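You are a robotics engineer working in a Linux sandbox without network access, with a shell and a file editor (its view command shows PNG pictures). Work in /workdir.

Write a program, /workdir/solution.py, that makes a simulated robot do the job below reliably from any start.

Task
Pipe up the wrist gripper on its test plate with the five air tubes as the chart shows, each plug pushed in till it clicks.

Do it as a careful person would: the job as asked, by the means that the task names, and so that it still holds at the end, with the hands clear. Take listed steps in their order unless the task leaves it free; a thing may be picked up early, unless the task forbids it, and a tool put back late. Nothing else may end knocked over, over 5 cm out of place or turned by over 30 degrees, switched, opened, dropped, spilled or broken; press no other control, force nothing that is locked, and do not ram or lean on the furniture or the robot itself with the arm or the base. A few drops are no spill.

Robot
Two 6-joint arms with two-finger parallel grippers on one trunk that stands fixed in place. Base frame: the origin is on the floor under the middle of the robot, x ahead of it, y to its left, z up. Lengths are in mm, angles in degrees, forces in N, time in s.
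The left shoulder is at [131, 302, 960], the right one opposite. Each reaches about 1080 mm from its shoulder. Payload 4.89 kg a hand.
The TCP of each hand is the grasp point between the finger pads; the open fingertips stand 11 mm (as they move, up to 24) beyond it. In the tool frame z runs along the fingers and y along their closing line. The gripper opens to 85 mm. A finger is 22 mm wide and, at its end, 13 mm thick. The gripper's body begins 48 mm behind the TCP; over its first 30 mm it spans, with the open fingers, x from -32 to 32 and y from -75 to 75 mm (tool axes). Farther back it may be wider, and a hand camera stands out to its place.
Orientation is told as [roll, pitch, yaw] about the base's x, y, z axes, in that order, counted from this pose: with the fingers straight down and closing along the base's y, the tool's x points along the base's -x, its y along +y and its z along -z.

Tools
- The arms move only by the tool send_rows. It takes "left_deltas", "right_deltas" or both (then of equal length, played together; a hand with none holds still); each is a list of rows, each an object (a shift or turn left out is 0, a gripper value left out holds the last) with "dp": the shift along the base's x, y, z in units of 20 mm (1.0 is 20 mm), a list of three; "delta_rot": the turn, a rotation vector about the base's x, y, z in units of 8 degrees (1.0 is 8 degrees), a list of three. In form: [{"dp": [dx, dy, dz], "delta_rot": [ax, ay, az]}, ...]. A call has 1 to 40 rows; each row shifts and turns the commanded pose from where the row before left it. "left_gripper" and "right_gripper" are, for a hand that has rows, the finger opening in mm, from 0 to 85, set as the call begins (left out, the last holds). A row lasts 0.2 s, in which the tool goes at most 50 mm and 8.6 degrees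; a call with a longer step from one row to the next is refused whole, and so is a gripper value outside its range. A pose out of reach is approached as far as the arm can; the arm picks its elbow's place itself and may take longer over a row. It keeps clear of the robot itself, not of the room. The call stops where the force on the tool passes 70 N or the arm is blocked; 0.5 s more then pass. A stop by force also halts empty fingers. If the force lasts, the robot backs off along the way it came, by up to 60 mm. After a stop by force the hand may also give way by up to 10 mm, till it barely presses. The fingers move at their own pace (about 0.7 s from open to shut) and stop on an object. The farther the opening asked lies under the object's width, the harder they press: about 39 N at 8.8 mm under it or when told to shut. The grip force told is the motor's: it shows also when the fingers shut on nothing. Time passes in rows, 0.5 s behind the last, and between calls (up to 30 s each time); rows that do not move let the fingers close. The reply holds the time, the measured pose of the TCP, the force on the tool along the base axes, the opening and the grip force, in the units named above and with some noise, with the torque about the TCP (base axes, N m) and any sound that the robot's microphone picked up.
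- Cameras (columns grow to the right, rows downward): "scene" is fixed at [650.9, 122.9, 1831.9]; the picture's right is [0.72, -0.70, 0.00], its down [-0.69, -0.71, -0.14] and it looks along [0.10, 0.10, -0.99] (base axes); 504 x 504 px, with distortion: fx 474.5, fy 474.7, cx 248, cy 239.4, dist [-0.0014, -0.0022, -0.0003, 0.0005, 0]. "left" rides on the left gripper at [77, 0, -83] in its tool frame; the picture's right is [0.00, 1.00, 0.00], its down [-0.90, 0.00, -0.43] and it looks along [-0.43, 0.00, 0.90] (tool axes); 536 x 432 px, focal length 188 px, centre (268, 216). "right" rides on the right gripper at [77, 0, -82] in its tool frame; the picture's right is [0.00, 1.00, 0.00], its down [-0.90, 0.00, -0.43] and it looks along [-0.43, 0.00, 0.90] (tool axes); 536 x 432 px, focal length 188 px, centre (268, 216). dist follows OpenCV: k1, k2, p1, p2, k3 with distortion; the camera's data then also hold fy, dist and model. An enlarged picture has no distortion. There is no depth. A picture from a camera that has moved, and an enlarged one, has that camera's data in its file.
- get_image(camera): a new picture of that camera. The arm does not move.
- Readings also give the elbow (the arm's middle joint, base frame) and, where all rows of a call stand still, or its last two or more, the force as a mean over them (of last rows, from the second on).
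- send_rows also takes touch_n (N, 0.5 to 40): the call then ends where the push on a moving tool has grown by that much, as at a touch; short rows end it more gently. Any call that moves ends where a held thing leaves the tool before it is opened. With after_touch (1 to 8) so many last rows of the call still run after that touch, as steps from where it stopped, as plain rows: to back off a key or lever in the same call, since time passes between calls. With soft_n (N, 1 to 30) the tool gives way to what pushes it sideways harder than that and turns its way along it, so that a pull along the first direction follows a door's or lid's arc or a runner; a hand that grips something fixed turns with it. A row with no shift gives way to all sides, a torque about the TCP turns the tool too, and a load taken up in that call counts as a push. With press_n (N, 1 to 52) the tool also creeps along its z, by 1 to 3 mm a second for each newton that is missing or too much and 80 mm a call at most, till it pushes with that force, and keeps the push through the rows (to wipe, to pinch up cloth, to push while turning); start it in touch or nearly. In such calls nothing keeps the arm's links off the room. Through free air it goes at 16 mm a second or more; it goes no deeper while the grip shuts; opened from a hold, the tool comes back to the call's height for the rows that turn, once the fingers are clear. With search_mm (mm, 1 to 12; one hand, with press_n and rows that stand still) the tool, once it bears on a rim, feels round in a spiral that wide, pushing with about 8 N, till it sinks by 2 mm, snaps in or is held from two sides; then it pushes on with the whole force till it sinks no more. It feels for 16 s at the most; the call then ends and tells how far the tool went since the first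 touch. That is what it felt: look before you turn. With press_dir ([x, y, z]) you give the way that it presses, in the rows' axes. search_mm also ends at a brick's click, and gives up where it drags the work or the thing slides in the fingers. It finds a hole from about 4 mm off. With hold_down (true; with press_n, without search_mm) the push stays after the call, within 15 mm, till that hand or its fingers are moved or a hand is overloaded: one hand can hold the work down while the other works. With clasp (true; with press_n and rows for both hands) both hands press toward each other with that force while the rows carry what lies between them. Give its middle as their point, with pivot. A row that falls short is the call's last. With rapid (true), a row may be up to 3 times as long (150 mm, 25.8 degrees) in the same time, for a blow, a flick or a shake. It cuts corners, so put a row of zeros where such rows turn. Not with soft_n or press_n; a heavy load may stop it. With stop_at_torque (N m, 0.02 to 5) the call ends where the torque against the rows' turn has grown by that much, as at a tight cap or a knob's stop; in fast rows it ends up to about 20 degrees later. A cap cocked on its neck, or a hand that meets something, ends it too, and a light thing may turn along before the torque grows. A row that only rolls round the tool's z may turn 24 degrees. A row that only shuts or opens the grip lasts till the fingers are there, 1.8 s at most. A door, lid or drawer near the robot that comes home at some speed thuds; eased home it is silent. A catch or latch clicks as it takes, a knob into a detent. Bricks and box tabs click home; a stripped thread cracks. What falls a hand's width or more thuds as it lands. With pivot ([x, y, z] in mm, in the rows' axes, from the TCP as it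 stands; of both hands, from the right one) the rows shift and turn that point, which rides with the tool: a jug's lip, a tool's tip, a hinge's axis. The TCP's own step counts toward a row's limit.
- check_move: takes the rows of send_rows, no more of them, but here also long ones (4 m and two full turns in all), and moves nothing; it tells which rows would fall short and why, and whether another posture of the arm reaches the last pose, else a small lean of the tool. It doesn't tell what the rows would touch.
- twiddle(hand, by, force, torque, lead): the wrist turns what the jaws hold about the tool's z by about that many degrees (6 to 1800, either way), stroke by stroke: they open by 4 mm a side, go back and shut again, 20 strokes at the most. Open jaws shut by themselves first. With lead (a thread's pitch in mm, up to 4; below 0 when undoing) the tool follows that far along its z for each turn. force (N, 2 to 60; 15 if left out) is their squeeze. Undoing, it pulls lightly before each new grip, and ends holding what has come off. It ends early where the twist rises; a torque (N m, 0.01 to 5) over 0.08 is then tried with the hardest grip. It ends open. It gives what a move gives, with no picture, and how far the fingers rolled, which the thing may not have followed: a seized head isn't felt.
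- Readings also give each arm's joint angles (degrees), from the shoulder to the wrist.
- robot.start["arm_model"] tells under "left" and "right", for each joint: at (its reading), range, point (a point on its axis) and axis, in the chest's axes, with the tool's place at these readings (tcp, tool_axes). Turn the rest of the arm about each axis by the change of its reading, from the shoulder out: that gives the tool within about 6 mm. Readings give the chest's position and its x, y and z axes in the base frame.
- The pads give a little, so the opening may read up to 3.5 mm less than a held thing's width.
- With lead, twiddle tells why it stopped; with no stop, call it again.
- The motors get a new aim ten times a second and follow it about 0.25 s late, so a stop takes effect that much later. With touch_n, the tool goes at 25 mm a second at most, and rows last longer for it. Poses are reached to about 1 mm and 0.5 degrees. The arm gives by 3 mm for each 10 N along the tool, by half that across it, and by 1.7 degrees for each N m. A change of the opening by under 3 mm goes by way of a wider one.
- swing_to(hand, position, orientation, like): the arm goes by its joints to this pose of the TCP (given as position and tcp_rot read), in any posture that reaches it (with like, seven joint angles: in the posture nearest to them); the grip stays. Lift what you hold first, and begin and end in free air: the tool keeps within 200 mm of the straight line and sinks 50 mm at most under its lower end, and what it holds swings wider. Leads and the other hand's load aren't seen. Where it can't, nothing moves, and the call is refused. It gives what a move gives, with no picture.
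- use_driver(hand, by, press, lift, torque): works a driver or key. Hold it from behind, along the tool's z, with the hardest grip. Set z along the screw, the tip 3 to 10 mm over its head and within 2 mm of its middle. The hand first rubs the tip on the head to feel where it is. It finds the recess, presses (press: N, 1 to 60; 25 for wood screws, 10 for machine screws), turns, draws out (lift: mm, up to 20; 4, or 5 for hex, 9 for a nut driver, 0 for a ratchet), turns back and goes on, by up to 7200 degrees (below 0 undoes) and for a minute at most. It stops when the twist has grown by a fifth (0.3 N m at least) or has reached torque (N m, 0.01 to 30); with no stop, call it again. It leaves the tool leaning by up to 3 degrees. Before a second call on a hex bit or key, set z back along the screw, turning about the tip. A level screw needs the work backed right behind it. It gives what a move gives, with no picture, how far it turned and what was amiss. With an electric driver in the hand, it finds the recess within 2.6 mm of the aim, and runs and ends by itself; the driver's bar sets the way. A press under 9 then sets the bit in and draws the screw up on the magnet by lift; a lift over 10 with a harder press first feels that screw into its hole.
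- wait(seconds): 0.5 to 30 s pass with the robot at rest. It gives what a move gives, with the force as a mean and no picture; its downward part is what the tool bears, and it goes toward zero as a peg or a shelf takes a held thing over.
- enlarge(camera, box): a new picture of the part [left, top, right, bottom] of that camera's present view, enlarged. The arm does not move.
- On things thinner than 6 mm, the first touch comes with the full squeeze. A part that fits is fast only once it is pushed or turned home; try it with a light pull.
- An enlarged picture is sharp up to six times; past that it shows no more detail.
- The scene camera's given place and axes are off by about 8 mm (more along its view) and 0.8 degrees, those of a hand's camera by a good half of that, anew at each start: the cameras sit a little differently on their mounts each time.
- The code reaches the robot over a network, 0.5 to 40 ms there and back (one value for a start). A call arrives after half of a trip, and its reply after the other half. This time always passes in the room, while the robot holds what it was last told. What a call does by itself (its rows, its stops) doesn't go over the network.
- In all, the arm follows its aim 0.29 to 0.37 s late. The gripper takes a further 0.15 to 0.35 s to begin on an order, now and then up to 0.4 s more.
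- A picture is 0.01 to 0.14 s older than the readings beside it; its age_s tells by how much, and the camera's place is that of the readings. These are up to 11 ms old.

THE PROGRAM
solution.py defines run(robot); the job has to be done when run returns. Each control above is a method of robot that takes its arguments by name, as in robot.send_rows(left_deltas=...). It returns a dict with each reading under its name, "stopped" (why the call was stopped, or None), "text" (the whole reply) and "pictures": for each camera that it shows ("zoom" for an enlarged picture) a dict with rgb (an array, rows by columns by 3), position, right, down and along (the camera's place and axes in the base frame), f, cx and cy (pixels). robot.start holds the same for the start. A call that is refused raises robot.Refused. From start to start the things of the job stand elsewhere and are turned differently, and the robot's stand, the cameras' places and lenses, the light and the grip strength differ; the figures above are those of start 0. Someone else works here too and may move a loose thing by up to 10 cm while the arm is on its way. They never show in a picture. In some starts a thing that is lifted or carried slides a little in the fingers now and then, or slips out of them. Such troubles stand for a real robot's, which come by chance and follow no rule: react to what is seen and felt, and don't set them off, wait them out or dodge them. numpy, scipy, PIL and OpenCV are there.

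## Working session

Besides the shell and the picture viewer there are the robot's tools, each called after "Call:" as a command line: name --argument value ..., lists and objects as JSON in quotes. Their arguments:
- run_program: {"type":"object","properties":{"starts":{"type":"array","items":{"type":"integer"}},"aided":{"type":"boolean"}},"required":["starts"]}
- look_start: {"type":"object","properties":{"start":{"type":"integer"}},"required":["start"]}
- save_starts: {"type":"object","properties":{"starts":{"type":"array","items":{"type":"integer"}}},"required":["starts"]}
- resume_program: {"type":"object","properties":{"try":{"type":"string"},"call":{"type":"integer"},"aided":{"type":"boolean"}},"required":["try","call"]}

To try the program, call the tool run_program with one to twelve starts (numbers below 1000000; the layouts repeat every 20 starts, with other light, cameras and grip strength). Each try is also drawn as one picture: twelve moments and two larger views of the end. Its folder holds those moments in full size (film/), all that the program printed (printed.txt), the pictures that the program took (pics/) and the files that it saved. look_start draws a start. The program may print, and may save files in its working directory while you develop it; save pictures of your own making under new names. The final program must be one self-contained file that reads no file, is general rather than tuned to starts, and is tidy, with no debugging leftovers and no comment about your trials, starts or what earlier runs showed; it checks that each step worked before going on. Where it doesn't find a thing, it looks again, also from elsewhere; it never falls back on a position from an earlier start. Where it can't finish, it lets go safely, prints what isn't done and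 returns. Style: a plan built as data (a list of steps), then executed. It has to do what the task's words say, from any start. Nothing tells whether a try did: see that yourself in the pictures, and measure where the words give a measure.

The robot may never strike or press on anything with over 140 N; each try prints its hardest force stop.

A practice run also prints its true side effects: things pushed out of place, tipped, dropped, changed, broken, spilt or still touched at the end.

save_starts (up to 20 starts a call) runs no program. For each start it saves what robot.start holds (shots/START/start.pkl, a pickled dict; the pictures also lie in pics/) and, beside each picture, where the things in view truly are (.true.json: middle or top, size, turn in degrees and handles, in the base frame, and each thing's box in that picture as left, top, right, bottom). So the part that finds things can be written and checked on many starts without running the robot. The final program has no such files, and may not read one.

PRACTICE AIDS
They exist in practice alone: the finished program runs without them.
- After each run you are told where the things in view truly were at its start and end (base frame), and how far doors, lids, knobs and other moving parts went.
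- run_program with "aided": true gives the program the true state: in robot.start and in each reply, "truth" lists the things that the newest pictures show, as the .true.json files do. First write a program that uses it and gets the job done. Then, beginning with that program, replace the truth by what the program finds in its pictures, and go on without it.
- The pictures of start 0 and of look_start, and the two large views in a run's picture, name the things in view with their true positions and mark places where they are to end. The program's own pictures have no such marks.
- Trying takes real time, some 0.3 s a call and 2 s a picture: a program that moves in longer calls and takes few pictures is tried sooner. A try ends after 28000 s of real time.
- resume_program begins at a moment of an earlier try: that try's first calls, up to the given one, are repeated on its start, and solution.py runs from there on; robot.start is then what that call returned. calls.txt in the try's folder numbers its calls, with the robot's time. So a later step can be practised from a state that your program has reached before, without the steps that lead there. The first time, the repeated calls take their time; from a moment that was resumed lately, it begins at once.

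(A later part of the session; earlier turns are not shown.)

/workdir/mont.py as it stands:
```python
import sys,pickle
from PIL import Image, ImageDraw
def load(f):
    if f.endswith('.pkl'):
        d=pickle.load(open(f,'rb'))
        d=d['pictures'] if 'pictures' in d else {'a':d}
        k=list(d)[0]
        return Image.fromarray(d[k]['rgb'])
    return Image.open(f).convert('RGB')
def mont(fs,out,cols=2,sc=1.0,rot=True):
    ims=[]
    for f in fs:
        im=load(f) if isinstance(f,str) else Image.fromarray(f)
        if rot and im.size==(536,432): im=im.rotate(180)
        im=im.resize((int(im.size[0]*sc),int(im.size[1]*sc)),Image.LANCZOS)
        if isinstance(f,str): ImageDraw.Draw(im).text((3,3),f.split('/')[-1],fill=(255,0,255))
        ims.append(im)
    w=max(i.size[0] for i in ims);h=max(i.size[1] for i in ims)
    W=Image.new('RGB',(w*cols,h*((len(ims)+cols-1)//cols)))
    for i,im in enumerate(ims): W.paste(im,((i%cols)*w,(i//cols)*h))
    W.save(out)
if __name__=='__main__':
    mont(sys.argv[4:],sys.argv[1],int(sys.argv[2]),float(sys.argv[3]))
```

Call:
run_program --starts '[400,401,402,403,404,405,406,407,408,409,410,411]'

```text
start 400: the program ran to its end; ended at 809 s after 488 calls; force stops 0; side effects: none; picture: runs/051_start400/film.png
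truly, at the start (base frame, mm): blue air tube middle [731.0, 520.0, 743.0]; blue tube plug middle [818.0, 548.0, 747.0], turned -84.0 degrees; blue tube plug middle [822.0, 510.0, 747.0], turned -84.0 degrees; red air tube middle [863.0, 475.0, 743.0]; red tube plug middle [988.0, 495.0, 747.0], turned -90.0 degrees; red tube plug middle [988.0, 457.0, 747.0], turned -90.0 degrees; yellow air tube middle [725.0, 432.0, 743.0]; yellow tube plug middle [847.0, 403.0, 747.0], turned -112.0 degrees; yellow tube plug middle [833.0, 368.0, 747.0], turned -112.0 degrees; green air tube middle [860.0, -14.0, 745.0]; green tube plug middle [981.0, 20.0, 747.0], turned -87.0 degrees; green tube plug middle [995.0, -23.0, 747.0], turned -87.0 degrees; black air tube middle [878.0, -55.0, 744.0]; black tube plug middle [1011.0, -96.0, 747.0], turned -114.0 degrees; black tube plug middle [986.0, -129.0, 747.0], turned -109.0 degrees; knurled collet nut middle [680.0, 704.0, 753.0], turned 180.0 degrees
truly, at the end (base frame, mm): blue air tube middle [812.0, 253.0, 822.0]; blue tube plug middle [892.0, 228.0, 840.0], turned -90.0 degrees; blue tube plug middle [892.0, 286.0, 840.0], turned -90.0 degrees; red air tube middle [754.0, 208.0, 778.0]; red tube plug middle [892.0, 190.0, 840.0], turned -90.0 degrees; red tube plug middle [808.0, 134.0, 773.0], turned -90.0 degrees; yellow air tube middle [754.0, 167.0, 775.0]; yellow tube plug middle [892.0, 152.0, 840.0], turned -90.0 degrees; yellow tube plug middle [808.0, 92.0, 773.0], turned -90.0 degrees; green air tube middle [742.0, 135.0, 776.0]; green tube plug middle [808.0, 226.0, 773.0], turned -90.0 degrees; green tube plug middle [892.0, 114.0, 840.0], turned -90.0 degrees; black air tube middle [739.0, 140.0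, 779.0]; black tube plug middle [808.0, 268.0, 773.0], turned -90.0 degrees; black tube plug middle [892.0, 76.0, 840.0], turned -90.0 degrees; filter canister middle [745.0, -380.0, 827.0], turned -90.0 degrees

start 401: the program ran to its end; ended at 729 s after 458 calls; force stops 0; side effects: none; picture: runs/051_start401/film.png
truly, at the start (base frame, mm): blue air tube middle [913.0, 427.0, 743.0]; blue tube plug middle [1004.0, 435.0, 747.0], turned -97.0 degrees; blue tube plug middle [999.0, 397.0, 747.0], turned -97.0 degrees; red air tube middle [773.0, 419.0, 743.0]; red tube plug middle [888.0, 472.0, 747.0], turned -73.0 degrees; red tube plug middle [897.0, 435.0, 747.0], turned -82.0 degrees; yellow air tube middle [763.0, 366.0, 744.0]; yellow tube plug middle [887.0, 379.0, 747.0], turned -88.0 degrees; yellow tube plug middle [888.0, 352.0, 747.0], turned -90.0 degrees; green air tube middle [658.0, 48.0, 744.0]; green tube plug middle [777.0, -8.0, 747.0], turned -124.0 degrees; green tube plug middle [755.0, -37.0, 747.0], turned -122.0 degrees; black air tube middle [714.0, -4.0, 743.0]; black tube plug middle [835.0, -68.0, 747.0], turned -128.0 degrees; black tube plug middle [810.0, -97.0, 747.0], turned -120.0 degrees; knurled collet nut middle [680.0, 704.0, 753.0], turned 180.0 degrees
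truly, at the end (base frame, mm): blue air tube middle [812.0, 252.0, 822.0]; blue tube plug middle [892.0, 228.0, 840.0], turned -90.0 degrees; blue tube plug middle [892.0, 286.0, 840.0], turned -90.0 degrees; red air tube middle [760.0, 213.0, 777.0]; red tube plug middle [892.0, 190.0, 840.0], turned -90.0 degrees; red tube plug middle [808.0, 134.0, 773.0], turned -90.0 degrees; yellow air tube middle [755.0, 167.0, 776.0]; yellow tube plug middle [892.0, 152.0, 840.0], turned -90.0 degrees; yellow tube plug middle [808.0, 92.0, 773.0], turned -90.0 degrees; green air tube middle [745.0, 130.0, 776.0]; green tube plug middle [808.0, 226.0, 773.0], turned -90.0 degrees; green tube plug middle [892.0, 114.0, 840.0], turned -90.0 degrees; black air tube middle [739.0, 142.0, 776.0]; black tube plug middle [808.0, 268.0, 773.0], turned -90.0 degrees; black tube plug middle [892.0, 76.0, 840.0], turned -90.0 degrees; star knob middle [745.0, -380.0, 887.0], turned -90.0 degrees

start 402: the program ran to its end; ended at 598 s after 393 calls; force stops 0; side effects: none; picture: runs/051_start402/film.png
truly, at the start (base frame, mm): blue air tube middle [689.0, 491.0, 743.0]; blue tube plug middle [765.0, 541.0, 747.0], turned -69.0 degrees; blue tube plug middle [779.0, 505.0, 747.0], turned -69.0 degrees; red air tube middle [836.0, 453.0, 743.0]; red tube plug middle [958.0, 483.0, 747.0], turned -85.0 degrees; red tube plug middle [961.0, 445.0, 747.0], turned -85.0 degrees; yellow air tube middle [762.0, 379.0, 743.0]; yellow tube plug middle [886.0, 401.0, 747.0], turned -89.0 degrees; yellow tube plug middle [887.0, 363.0, 747.0], turned -89.0 degrees; green air tube middle [857.0, -47.0, 743.0]; green tube plug middle [983.0, -13.0, 747.0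], turned -83.0 degrees; green tube plug middle [988.0, -51.0, 747.0], turned -83.0 degrees; black air tube middle [708.0, -112.0, 743.0]; black tube plug middle [840.0, -87.0, 747.0], turned -88.0 degrees; black tube plug middle [844.0, -116.0, 747.0], turned -84.0 degrees; white element middle [725.0, -265.0, 776.0], turned -90.0 degrees
truly, at the end (base frame, mm): blue air tube middle [812.0, 253.0, 822.0]; blue tube plug middle [892.0, 228.0, 840.0], turned -90.0 degrees; blue tube plug middle [892.0, 286.0, 840.0], turned -90.0 degrees; red air tube middle [754.0, 208.0, 777.0]; red tube plug middle [892.0, 190.0, 840.0], turned -90.0 degrees; red tube plug middle [808.0, 134.0, 773.0], turned -90.0 degrees; yellow air tube middle [755.0, 167.0, 775.0]; yellow tube plug middle [892.0, 152.0, 840.0], turned -90.0 degrees; yellow tube plug middle [808.0, 92.0, 773.0], turned -90.0 degrees; green air tube middle [744.0, 130.0, 776.0]; green tube plug middle [808.0, 226.0, 773.0], turned -90.0 degrees; green tube plug middle [892.0, 114.0, 840.0], turned -90.0 degrees; black air tube middle [739.0, 143.0, 775.0]; black tube plug middle [808.0, 268.0, 773.0], turned -90.0 degrees; black tube plug middle [892.0, 76.0, 840.0], turned -90.0 degrees; star knob middle [745.0, -380.0, 887.0], turned -90.0 degrees

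start 403: the program ran to its end; ended at 688 s after 435 calls; force stops 0; side effects: none; picture: runs/051_start403/film.png
truly, at the start (base frame, mm): blue air tube middle [882.0, 494.0, 743.0]; blue tube plug middle [969.0, 469.0, 747.0], turned -118.0 degrees; blue tube plug middle [951.0, 436.0, 747.0], turned -118.0 degrees; red air tube middle [844.0, 409.0, 743.0]; red tube plug middle [959.0, 388.0, 747.0], turned -92.0 degrees; red tube plug middle [958.0, 350.0, 747.0], turned -92.0 degrees; yellow air tube middle [708.0, 354.0, 743.0]; yellow tube plug middle [828.0, 393.0, 747.0], turned -80.0 degrees; yellow tube plug middle [834.0, 355.0, 747.0], turned -80.0 degrees; green air tube middle [682.0, -86.0, 743.0]; green tube plug middle [783.0, -4.0, 747.0], turned -59.0 degrees; green tube plug middle [803.0, -37.0, 747.0], turned -59.0 degrees; black air tube middle [806.0, -193.0, 743.0]; black tube plug middle [910.0, -114.0, 747.0], turned -62.0 degrees; black tube plug middle [928.0, -148.0, 747.0], turned -62.0 degrees; white element middle [725.0, -265.0, 776.0], turned -90.0 degrees
truly, at the end (base frame, mm): blue air tube middle [812.0, 253.0, 822.0]; blue tube plug middle [892.0, 228.0, 840.0], turned -90.0 degrees; blue tube plug middle [892.0, 286.0, 840.0], turned -90.0 degrees; red air tube middle [768.0, 224.0, 778.0]; red tube plug middle [892.0, 190.0, 840.0], turned -90.0 degrees; red tube plug middle [808.0, 134.0, 773.0], turned -90.0 degrees; yellow air tube middle [750.0, 160.0, 775.0]; yellow tube plug middle [892.0, 152.0, 840.0], turned -90.0 degrees; yellow tube plug middle [808.0, 92.0, 773.0], turned -90.0 degrees; green air tube middle [744.0, 131.0, 776.0]; green tube plug middle [808.0, 226.0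, 773.0], turned -90.0 degrees; green tube plug middle [892.0, 114.0, 840.0], turned -90.0 degrees; black air tube middle [736.0, 147.0, 774.0]; black tube plug middle [808.0, 268.0, 773.0], turned -90.0 degrees; black tube plug middle [892.0, 76.0, 840.0], turned -90.0 degrees; filter canister middle [745.0, -380.0, 827.0], turned -90.0 degrees

start 404: the program ran to its end; ended at 687 s after 450 calls; force stops 0; side effects: none; picture: runs/051_start404/film.png
truly, at the start (base frame, mm): blue air tube middle [914.0, 458.0, 743.0]; blue tube plug middle [999.0, 488.0, 747.0], turned -83.0 degrees; blue tube plug middle [1004.0, 450.0, 747.0], turned -83.0 degrees; red air tube middle [639.0, 481.0, 742.0]; red tube plug middle [763.0, 463.0, 747.0], turned -107.0 degrees; red tube plug middle [752.0, 427.0, 747.0], turned -107.0 degrees; yellow air tube middle [822.0, 394.0, 743.0]; yellow tube plug middle [941.0, 433.0, 747.0], turned -80.0 degrees; yellow tube plug middle [948.0, 396.0, 747.0], turned -80.0 degrees; green air tube middle [858.0, -49.0, 743.0]; green tube plug middle [981.0, -5.0, 747.0], turned -79.0 degrees; green tube plug middle [988.0, -42.0, 747.0], turned -79.0 degrees; black air tube middle [749.0, -108.0, 743.0]; black tube plug middle [884.0, -105.0, 747.0], turned -97.0 degrees; black tube plug middle [880.0, -143.0, 747.0], turned -97.0 degrees; white element middle [725.0, -265.0, 776.0], turned -90.0 degrees
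truly, at the end (base frame, mm): blue air tube middle [813.0, 252.0, 819.0]; blue tube plug middle [892.0, 228.0, 840.0], turned -91.0 degrees; blue tube plug middle [892.0, 286.0, 840.0], turned -90.0 degrees; red air tube middle [752.0, 206.0, 778.0]; red tube plug middle [892.0, 190.0, 840.0], turned -90.0 degrees; red tube plug middle [808.0, 134.0, 773.0], turned -90.0 degrees; yellow air tube middle [747.0, 153.0, 774.0]; yellow tube plug middle [892.0, 152.0, 840.0], turned -90.0 degrees; yellow tube plug middle [808.0, 92.0, 773.0], turned -90.0 degrees; green air tube middle [745.0, 130.0, 776.0]; green tube plug middle [808.0, 226.0, 773.0], turned -90.0 degrees; green tube plug middle [892.0, 114.0, 840.0], turned -90.0 degrees; black air tube middle [738.0, 144.0, 777.0]; black tube plug middle [808.0, 268.0, 773.0], turned -90.0 degrees; black tube plug middle [892.0, 76.0, 840.0], turned -90.0 degrees; filter canister middle [745.0, -380.0, 827.0], turned -90.0 degrees
The black tube to D: the plug has slid too far in the fingers.

start 405: the program ran to its end; ended at 821 s after 519 calls; force stops 0; side effects: none; picture: runs/051_start405/film.png
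truly, at the start (base frame, mm): blue air tube middle [799.0, 549.0, 743.0]; blue tube plug middle [889.0, 561.0, 747.0], turned -95.0 degrees; blue tube plug middle [885.0, 523.0, 747.0], turned -95.0 degrees; red air tube middle [834.0, 391.0, 743.0]; red tube plug middle [959.0, 405.0, 747.0], turned -93.0 degrees; red tube plug middle [957.0, 367.0, 747.0], turned -93.0 degrees; yellow air tube middle [699.0, 327.0, 743.0]; yellow tube plug middle [808.0, 389.0, 747.0], turned -67.0 degrees; yellow tube plug middle [822.0, 354.0, 747.0], turned -69.0 degrees; green air tube middle [665.0, 33.0, 743.0]; green tube plug middle [794.0, 14.0, 747.0], turned -107.0 degrees; green tube plug middle [783.0, -23.0, 747.0], turned -107.0 degrees; black air tube middle [877.0, -166.0, 743.0]; black tube plug middle [994.0, -98.0, 747.0], turned -68.0 degrees; black tube plug middle [1009.0, -133.0, 747.0], turned -68.0 degrees; knurled collet nut middle [680.0, 704.0, 753.0], turned 180.0 degrees
truly, at the end (base frame, mm): blue air tube middle [812.0, 252.0, 823.0]; blue tube plug middle [892.0, 228.0, 840.0], turned -90.0 degrees; blue tube plug middle [892.0, 286.0, 840.0], turned -90.0 degrees; red air tube middle [754.0, 207.0, 778.0]; red tube plug middle [892.0, 190.0, 840.0], turned -90.0 degrees; red tube plug middle [808.0, 134.0, 773.0], turned -90.0 degrees; yellow air tube middle [759.0, 176.0, 777.0]; yellow tube plug middle [892.0, 152.0, 840.0], turned -90.0 degrees; yellow tube plug middle [808.0, 92.0, 773.0], turned -90.0 degrees; green air tube middle [742.0, 132.0, 779.0]; green tube plug middle [808.0, 226.0, 773.0], turned -90.0 degrees; green tube plug middle [892.0, 114.0, 840.0], turned -90.0 degrees; black air tube middle [739.0, 143.0, 775.0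]; black tube plug middle [808.0, 268.0, 773.0], turned -90.0 degrees; black tube plug middle [892.0, 76.0, 840.0], turned -90.0 degrees; filter canister middle [745.0, -380.0, 827.0], turned -90.0 degrees

start 406: the program ran to its end; ended at 2185 s after 1451 calls; force stops 0; side effects: none; picture: runs/051_start406/film.png
truly, at the start (base frame, mm): blue air tube middle [885.0, 565.0, 743.0]; blue tube plug middle [975.0, 577.0, 747.0], turned -95.0 degrees; blue tube plug middle [972.0, 539.0, 747.0], turned -95.0 degrees; red air tube middle [855.0, 511.0, 743.0]; red tube plug middle [977.0, 478.0, 747.0], turned -114.0 degrees; red tube plug middle [961.0, 443.0, 747.0], turned -114.0 degrees; yellow air tube middle [718.0, 415.0, 743.0]; yellow tube plug middle [841.0, 442.0, 747.0], turned -86.0 degrees; yellow tube plug middle [843.0, 404.0, 747.0], turned -86.0 degrees; green air tube middle [635.0, 178.0, 742.0]; green tube plug middle [762.0, 148.0, 747.0], turned -112.0 degrees; green tube plug middle [748.0, 112.0, 747.0], turned -112.0 degrees; black air tube middle [895.0, -92.0, 743.0]; black tube plug middle [1015.0, -29.0, 747.0], turned -70.0 degrees; black tube plug middle [1028.0, -64.0, 747.0], turned -70.0 degrees; star knob middle [745.0, -330.0, 887.0], turned -90.0 degrees
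truly, at the end (base frame, mm): blue air tube middle [812.0, 303.0, 821.0]; blue tube plug middle [892.0, 278.0, 840.0], turned -90.0 degrees; blue tube plug middle [892.0, 336.0, 840.0], turned -90.0 degrees; red air tube middle [758.0, 263.0, 778.0]; red tube plug middle [892.0, 240.0, 840.0], turned -90.0 degrees; red tube plug middle [808.0, 184.0, 773.0], turned -90.0 degrees; yellow air tube middle [752.0, 222.0, 778.0]; yellow tube plug middle [892.0, 202.0, 840.0], turned -90.0 degrees; yellow tube plug middle [808.0, 142.0, 773.0], turned -91.0 degrees; green air tube middle [744.0, 180.0, 775.0]; green tube plug middle [808.0, 276.0, 773.0], turned -90.0 degrees; green tube plug middle [892.0, 164.0, 840.0], turned -90.0 degrees; black air tube middle [739.0, 191.0, 775.0]; black tube plug middle [808.0, 318.0, 773.0], turned -90.0 degrees; black tube plug middle [892.0, 126.0, 840.0], turned -90.0 degrees; filter canister middle [745.0, -330.0, 827.0], turned -90.0 degrees
e yellow tube to B: no yellow plug could be taken.
Taking the yellow tube: the fingers met something on the way down.
Taking the yellow tube: the fingers met something on the way down.
Taking the yellow tube: the fingers shut to 0.0 mm.
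Taking the yellow tube: the fingers met something on the way down.
Taking the yellow tube: the fingers met something on the way down.
Taking the yellow tube: the hand does not get at the plug.
Taking the yellow tube: the fingers met something on the way down.
Taking the yellow tube: the fingers met something on the way down.
Taking the yellow tube: the fingers met something on the way down.
Taking the yellow tube: the fingers met something on the way down.
Taking the yellow tube: the fingers met something on the way down.
Taking the yellow tube: the hand does not get at the plug.
Taking the yellow tube: the fingers met something on the way down.
The yellow tube to B: no yellow plug could be taken.
Taking the red tube: the fingers met something on the way down.
Taking the red tube: the fingers met something on the way down.
Taking the red tube: the fingers met something on the way down.
Taking the red tube: the fingers shut to 6.7 mm.
Taking the red tube: the fingers met something on the way down.
Taking the red tube: the hand does not get at the plug.
Taking the red tube: the fingers shut to 0.3 mm.
Taking the red tube: the fingers met something on the way down.
Taking the red tube: the fingers met something on the way down.
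Taking the red tube: the fingers met something on the way down.
Taking the red tube: the fingers met something on the way down.
Taking the red tube: the fingers shut to 6.3 mm.
Taking the red tube: the fingers met something on the way down.
Taking the red tube: the fingers met something on the way down.
The red tube to A: no red plug could be taken.
Taking the red tube: the fingers met something on the way down.
Taking the red tube: the fingers met something on the way down.
Taking the red tube: the fingers met something on the way down.
Taking the red tube: the fingers met something on the way down.
Taking the red tube: the fingers met something on the way down.
Taking the red tube: the hand does not get at the plug.
Taking the red tube: the fingers met something on the way down.
Taking the red tube: the fingers shut to 6.3 mm.
Taking the red tube: the fingers met something on the way down.
Taking the red tube: the fingers shut to 0.4 mm.
Taking the red tube: the fingers met something on the way down.

start 407: the program ran to its end; ended at 715 s after 444 calls; force stops 0; side effects: none; picture: runs/051_start407/film.png
truly, at the start (base frame, mm): blue air tube middle [750.0, 544.0, 743.0]; blue tube plug middle [838.0, 564.0, 747.0], turned -89.0 degrees; blue tube plug middle [839.0, 526.0, 747.0], turned -89.0 degrees; red air tube middle [861.0, 418.0, 743.0]; red tube plug middle [970.0, 394.0, 747.0], turned -88.0 degrees; red tube plug middle [971.0, 356.0, 747.0], turned -88.0 degrees; yellow air tube middle [761.0, 387.0, 743.0]; yellow tube plug middle [886.0, 390.0, 747.0], turned -97.0 degrees; yellow tube plug middle [882.0, 352.0, 747.0], turned -97.0 degrees; green air tube middle [827.0, -34.0, 743.0]; green tube plug middle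 [953.0, 0.0, 747.0], turned -83.0 degrees; green tube plug middle [958.0, -38.0, 747.0], turned -83.0 degrees; black air tube middle [755.0, -195.0, 743.0]; black tube plug middle [861.0, -114.0, 747.0], turned -54.0 degrees; black tube plug middle [883.0, -145.0, 747.0], turned -54.0 degrees; star knob middle [745.0, -380.0, 887.0], turned -90.0 degrees
truly, at the end (base frame, mm): blue air tube middle [812.0, 252.0, 822.0]; blue tube plug middle [892.0, 228.0, 840.0], turned -90.0 degrees; blue tube plug middle [892.0, 286.0, 840.0], turned -90.0 degrees; red air tube middle [776.0, 231.0, 778.0]; red tube plug middle [892.0, 190.0, 840.0], turned -90.0 degrees; red tube plug middle [808.0, 134.0, 773.0], turned -90.0 degrees; yellow air tube middle [752.0, 164.0, 774.0]; yellow tube plug middle [892.0, 152.0, 840.0], turned -90.0 degrees; yellow tube plug middle [808.0, 92.0, 773.0], turned -90.0 degrees; green air tube middle [744.0, 131.0, 776.0]; green tube plug middle [808.0, 226.0, 773.0], turned -90.0 degrees; green tube plug middle [892.0, 114.0, 840.0], turned -90.0 degrees; black air tube middle [738.0, 147.0, 776.0]; black tube plug middle [808.0, 268.0, 773.0], turned -90.0 degrees; black tube plug middle [892.0, 76.0, 840.0], turned -90.0 degrees; star knob middle [745.0, -380.0, 887.0], turned -90.0 degrees

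start 408: the program ran to its end; ended at 719 s after 416 calls; force stops 0; side effects: none; picture: runs/051_start408/film.png
truly, at the start (base frame, mm): blue air tube middle [924.0, 449.0, 744.0]; blue tube plug middle [1007.0, 469.0, 747.0], turned -78.0 degrees; blue tube plug middle [1015.0, 432.0, 747.0], turned -78.0 degrees; red air tube middle [803.0, 481.0, 743.0]; red tube plug middle [926.0, 504.0, 747.0], turned -88.0 degrees; red tube plug middle [928.0, 466.0, 747.0], turned -88.0 degrees; yellow air tube middle [783.0, 355.0, 743.0]; yellow tube plug middle [899.0, 402.0, 747.0], turned -76.0 degrees; yellow tube plug middle [908.0, 365.0, 747.0], turned -76.0 degrees; green air tube middle [864.0, 12.0, 743.0]; green tube plug middle [996.0, 18.0, 747.0], turned -104.0 degrees; green tube plug middle [987.0, -19.0, 747.0], turned -104.0 degrees; black air tube middle [805.0, -163.0, 743.0]; black tube plug middle [922.0, -95.0, 747.0], turned -68.0 degrees; black tube plug middle [937.0, -130.0, 747.0], turned -68.0 degrees; knurled collet nut middle [680.0, 704.0, 753.0], turned 180.0 degrees
truly, at the end (base frame, mm): blue air tube middle [813.0, 250.0, 820.0]; blue tube plug middle [892.0, 228.0, 840.0], turned -90.0 degrees; blue tube plug middle [892.0, 286.0, 840.0], turned -90.0 degrees; red air tube middle [754.0, 209.0, 777.0]; red tube plug middle [892.0, 190.0, 840.0], turned -90.0 degrees; red tube plug middle [808.0, 134.0, 773.0], turned -90.0 degrees; yellow air tube middle [755.0, 168.0, 775.0]; yellow tube plug middle [892.0, 152.0, 840.0], turned -90.0 degrees; yellow tube plug middle [808.0, 92.0, 773.0], turned -90.0 degrees; green air tube middle [748.0, 125.0, 776.0]; green tube plug middle [808.0,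 226.0, 773.0], turned -90.0 degrees; green tube plug middle [892.0, 114.0, 840.0], turned -90.0 degrees; black air tube middle [739.0, 143.0, 776.0]; black tube plug middle [808.0, 268.0, 773.0], turned -90.0 degrees; black tube plug middle [892.0, 76.0, 840.0], turned -90.0 degrees; star knob middle [745.0, -380.0, 887.0], turned -90.0 degrees

start 409: the program ran to its end; ended at 567 s after 356 calls; force stops 0; side effects: none; picture: runs/051_start409/film.png
truly, at the start (base frame, mm): blue air tube middle [886.0, 549.0, 743.0]; blue tube plug middle [976.0, 534.0, 747.0], turned -111.0 degrees; blue tube plug middle [962.0, 499.0, 747.0], turned -111.0 degrees; red air tube middle [746.0, 460.0, 743.0]; red tube plug middle [871.0, 471.0, 747.0], turned -94.0 degrees; red tube plug middle [868.0, 433.0, 747.0], turned -94.0 degrees; yellow air tube middle [674.0, 319.0, 743.0]; yellow tube plug middle [774.0, 395.0, 747.0], turned -61.0 degrees; yellow tube plug middle [792.0, 362.0, 747.0], turned -61.0 degrees; green air tube middle [664.0, -35.0, 744.0]; green tube plug middle [791.0, -5.0, 747.0], turned -85.0 degrees; green tube plug middle [794.0, -42.0, 747.0], turned -85.0 degrees; black air tube middle [814.0, -49.0, 743.0]; black tube plug middle [949.0, -35.0, 747.0], turned -92.0 degrees; black tube plug middle [948.0, -73.0, 747.0], turned -92.0 degrees; white element middle [725.0, -265.0, 776.0], turned -90.0 degrees
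truly, at the end (base frame, mm): blue air tube middle [812.0, 252.0, 821.0]; blue tube plug middle [892.0, 228.0, 840.0], turned -91.0 degrees; blue tube plug middle [892.0, 286.0, 840.0], turned -90.0 degrees; red air tube middle [755.0, 209.0, 777.0]; red tube plug middle [892.0, 190.0, 840.0], turned -90.0 degrees; red tube plug middle [808.0, 134.0, 773.0], turned -90.0 degrees; yellow air tube middle [754.0, 167.0, 775.0]; yellow tube plug middle [892.0, 152.0, 840.0], turned -90.0 degrees; yellow tube plug middle [808.0, 92.0, 773.0], turned -90.0 degrees; green air tube middle [744.0, 131.0, 776.0]; green tube plug middle [808.0, 226.0, 773.0], turned -90.0 degrees; green tube plug middle [892.0, 114.0, 840.0], turned -90.0 degrees; black air tube middle [739.0, 143.0, 775.0]; black tube plug middle [808.0, 268.0, 773.0], turned -90.0 degrees; black tube plug middle [892.0, 76.0, 840.0], turned -90.0 degrees; star knob middle [745.0, -380.0, 887.0], turned -90.0 degrees

start 410: the program ran to its end; ended at 755 s after 483 calls; force stops 0; side effects: none; picture: runs/051_start410/film.png
truly, at the start (base frame, mm): blue air tube middle [692.0, 520.0, 743.0]; blue tube plug middle [780.0, 543.0, 747.0], turned -87.0 degrees; blue tube plug middle [781.0, 505.0, 747.0], turned -87.0 degrees; red air tube middle [770.0, 451.0, 743.0]; red tube plug middle [892.0, 479.0, 747.0], turned -86.0 degrees; red tube plug middle [895.0, 441.0, 747.0], turned -86.0 degrees; yellow air tube middle [883.0, 350.0, 743.0]; yellow tube plug middle [1001.0, 361.0, 747.0], turned -81.0 degrees; yellow tube plug middle [1007.0, 324.0, 747.0], turned -81.0 degrees; green air tube middle [644.0, 162.0, 743.0]; green tube plug middle [766.0, 117.0, 747.0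], turned -118.0 degrees; green tube plug middle [748.0, 83.0, 747.0], turned -118.0 degrees; black air tube middle [838.0, -43.0, 743.0]; black tube plug middle [973.0, -58.0, 747.0], turned -105.0 degrees; black tube plug middle [964.0, -95.0, 747.0], turned -105.0 degrees; white element middle [725.0, -265.0, 776.0], turned -90.0 degrees
truly, at the end (base frame, mm): blue air tube middle [812.0, 252.0, 822.0]; blue tube plug middle [892.0, 228.0, 840.0], turned -90.0 degrees; blue tube plug middle [892.0, 286.0, 840.0], turned -90.0 degrees; red air tube middle [754.0, 208.0, 777.0]; red tube plug middle [892.0, 190.0, 840.0], turned -90.0 degrees; red tube plug middle [808.0, 134.0, 773.0], turned -90.0 degrees; yellow air tube middle [773.0, 188.0, 774.0]; yellow tube plug middle [892.0, 152.0, 840.0], turned -90.0 degrees; yellow tube plug middle [808.0, 92.0, 773.0], turned -90.0 degrees; green air tube middle [744.0, 131.0, 776.0]; green tube plug middle [808.0, 226.0, 773.0], turned -90.0 degrees; green tube plug middle [892.0, 114.0, 840.0], turned -90.0 degrees; black air tube middle [738.0, 144.0, 775.0]; black tube plug middle [808.0, 268.0, 773.0], turned -90.0 degrees; black tube plug middle [892.0, 76.0, 840.0], turned -90.0 degrees; star knob middle [745.0, -380.0, 887.0], turned -90.0 degrees
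The green tube to LEFT GRIP: the plug has slid too far in the fingers.

start 411: the program ran to its end; ended at 1353 s after 925 calls; force stops 0; side effects: none; picture: runs/051_start411/film.png
truly, at the start (base frame, mm): blue air tube middle [882.0, 504.0, 743.0]; blue tube plug middle [965.0, 532.0, 747.0], turned -76.0 degrees; blue tube plug middle [974.0, 495.0, 747.0], turned -76.0 degrees; red air tube middle [776.0, 456.0, 743.0]; red tube plug middle [901.0, 478.0, 747.0], turned -89.0 degrees; red tube plug middle [900.0, 440.0, 747.0], turned -92.0 degrees; yellow air tube middle [832.0, 428.0, 744.0]; yellow tube plug middle [954.0, 401.0, 747.0], turned -111.0 degrees; yellow tube plug middle [939.0, 361.0, 747.0], turned -116.0 degrees; green air tube middle [668.0, -58.0, 743.0]; green tube plug middle [774.0, 18.0, 747.0], turned -63.0 degrees; green tube plug middle [791.0, -16.0, 747.0], turned -63.0 degrees; black air tube middle [796.0, -44.0, 743.0]; black tube plug middle [928.0, -23.0, 747.0], turned -88.0 degrees; black tube plug middle [929.0, -61.0, 747.0], turned -88.0 degrees; white element middle [725.0, -265.0, 776.0], turned -90.0 degrees
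truly, at the end (base frame, mm): blue air tube middle [831.0, 321.0, 774.0]; blue tube plug middle [931.0, 351.0, 747.0], turned -84.0 degrees; blue tube plug middle [892.0, 286.0, 840.0], turned -90.0 degrees; red air tube middle [755.0, 211.0, 778.0]; red tube plug middle [892.0, 190.0, 840.0], turned -90.0 degrees; red tube plug middle [808.0, 134.0, 773.0], turned -91.0 degrees; yellow air tube middle [785.0, 187.0, 790.0]; yellow tube plug middle [892.0, 152.0, 840.0], turned -91.0 degrees; yellow tube plug middle [807.0, 92.0, 773.0], turned -90.0 degrees; green air tube middle [741.0, 136.0, 778.0]; green tube plug middle [808.0, 226.0, 773.0], turned -90.0 degrees; green tube plug middle [892.0, 114.0, 840.0], turned -90.0 degrees; black air tube middle [736.0, 147.0, 774.0]; black tube plug middle [808.0, 268.0, 773.0], turned -90.0 degrees; black tube plug middle [892.0, 76.0, 840.0], turned -90.0 degrees; star knob middle [745.0, -380.0, 887.0], turned -90.0 degrees
The blue tube to P: no blue plug could be taken.
The blue tube to P: no blue plug could be taken.
The blue tube to P: no blue plug could be taken.
The blue tube to P: no blue plug could be taken.
The blue tube to P: no blue plug could be taken.
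The blue tube to P: no blue plug could be taken.
The blue tube to P: no blue plug could be taken.
The blue tube to P: no blue plug could be taken.
The blue tube to P: no blue plug could be taken.
Not done: the blue tube to P.
```

```bash
cd /workdir && cat runs/051_start411/printed.txt | head -30; echo; head -30 runs/051_start406/printed.txt; ls runs/051_start411 | head; ls runs/051_start411/pics | wc -l; sed -n 1,60p ov.py
```

```text
The blue tube to P: no blue plug could be taken.
The blue tube to P: no blue plug could be taken.
The blue tube to P: no blue plug could be taken.
The blue tube to P: no blue plug could be taken.
The blue tube to P: no blue plug could be taken.
The blue tube to P: no blue plug could be taken.
The blue tube to P: no blue plug could be taken.
The blue tube to P: no blue plug could be taken.
The blue tube to P: no blue plug could be taken.
Not done: the blue tube to P.

Taking the yellow tube: the fingers shut to 0.7 mm.
Taking the yellow tube: the fingers met something on the way down.
Taking the yellow tube: the fingers met something on the way down.
Taking the yellow tube: the fingers shut to 6.2 mm.
Taking the yellow tube: the fingers shut to 0.8 mm.
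Taking the yellow tube: the hand does not get at the plug.
Taking the yellow tube: the fingers shut to 6.2 mm.
Taking the yellow tube: the fingers met something on the way down.
Taking the yellow tube: the fingers shut to 0.2 mm.
Taking the yellow tube: the fingers shut to 6.0 mm.
Taking the yellow tube: the fingers met something on the way down.
Taking the yellow tube: the fingers met something on the way down.
Taking the yellow tube: the fingers shut to 0.2 mm.
Taking the yellow tube: the fingers met something on the way down.
The yellow tube to B: no yellow plug could be taken.
Taking the yellow tube: the hand does not get at the plug.
Taking the yellow tube: the fingers met something on the way down.
Taking the yellow tube: the fingers met something on the way down.
Taking the yellow tube: the fingers shut to 0.1 mm.
Taking the yellow tube: the fingers met something on the way down.
Taking the yellow tube: the fingers met something on the way down.
Taking the yellow tube: the fingers met something on the way down.
Taking the yellow tube: the fingers met something on the way down.
Taking the yellow tube: the fingers met something on the way down.
Taking the yellow tube: the fingers met something on the way down.
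Taking the yellow tube: the fingers met something on the way down.
Taking the yellow tube: the fingers met something on the way down.
Taking the yellow tube: the fingers met something on the way down.
Taking the yellow tube: the fingers met something on the way down.
The yellow tube to B: no yellow plug could be taken.
calls.txt
film
film.png
pics
printed.txt
solution.py
586
import json,glob,sys,numpy as np,cv2
from PIL import Image
from mont import mont
# usage: ov.py RUN/START first last  -> top views of the overlook pictures
import os;GAP=int(os.environ.get("GAP",4));ims=[]
for a in sys.argv[1:]:
    r,rng=a.split(':');lo,hi=map(int,rng.split('-'))
    last=-9;d=glob.glob('runs/'+r.replace('/','*start'))[0]
    for f in sorted(glob.glob(d+'/pics/*_zoom.json'),key=lambda f:int(f.split('/')[-1].split('_')[0])):
        n=int(f.split('/')[-1].split('_')[0])
        if not lo<=n<=hi: continue
        c=json.load(open(f));pos=np.array(c['position'])
        if n-last<GAP and abs(c['f']-282)<3: continue
        if pos[1]<float(os.environ.get("YMIN",-999)) or pos[2]<1060 or abs(c['f']-282)>3: continue
        last=n
        rgb=np.array(Image.open(f[:-4]+'png').convert('RGB'));A=np.array([c[k] for k in('right','down','along')]).T
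        res=1.6;xs=np.arange(1046,546,-res);ys=np.arange(pos[1]+320,pos[1]-320,-res)
        P=np.stack(np.meshgrid(xs,ys,[745.],indexing='ij'),-1)[:,:,0]
        l=(P-pos)@A;uv=np.array([c['cx'],c['cy']])+c['f']*l[...,:2]/l[...,2:]
        im=cv2.remap(rgb,uv.astype(np.float32),None,cv2.INTER_LINEAR);cv2.putText(im,f'{r} {n}',(2,14),0,0.5,(255,0,255));ims.append(im)
print(len(ims));mont(ims[:25],"v/a.png",5,0.8,rot=False)
```

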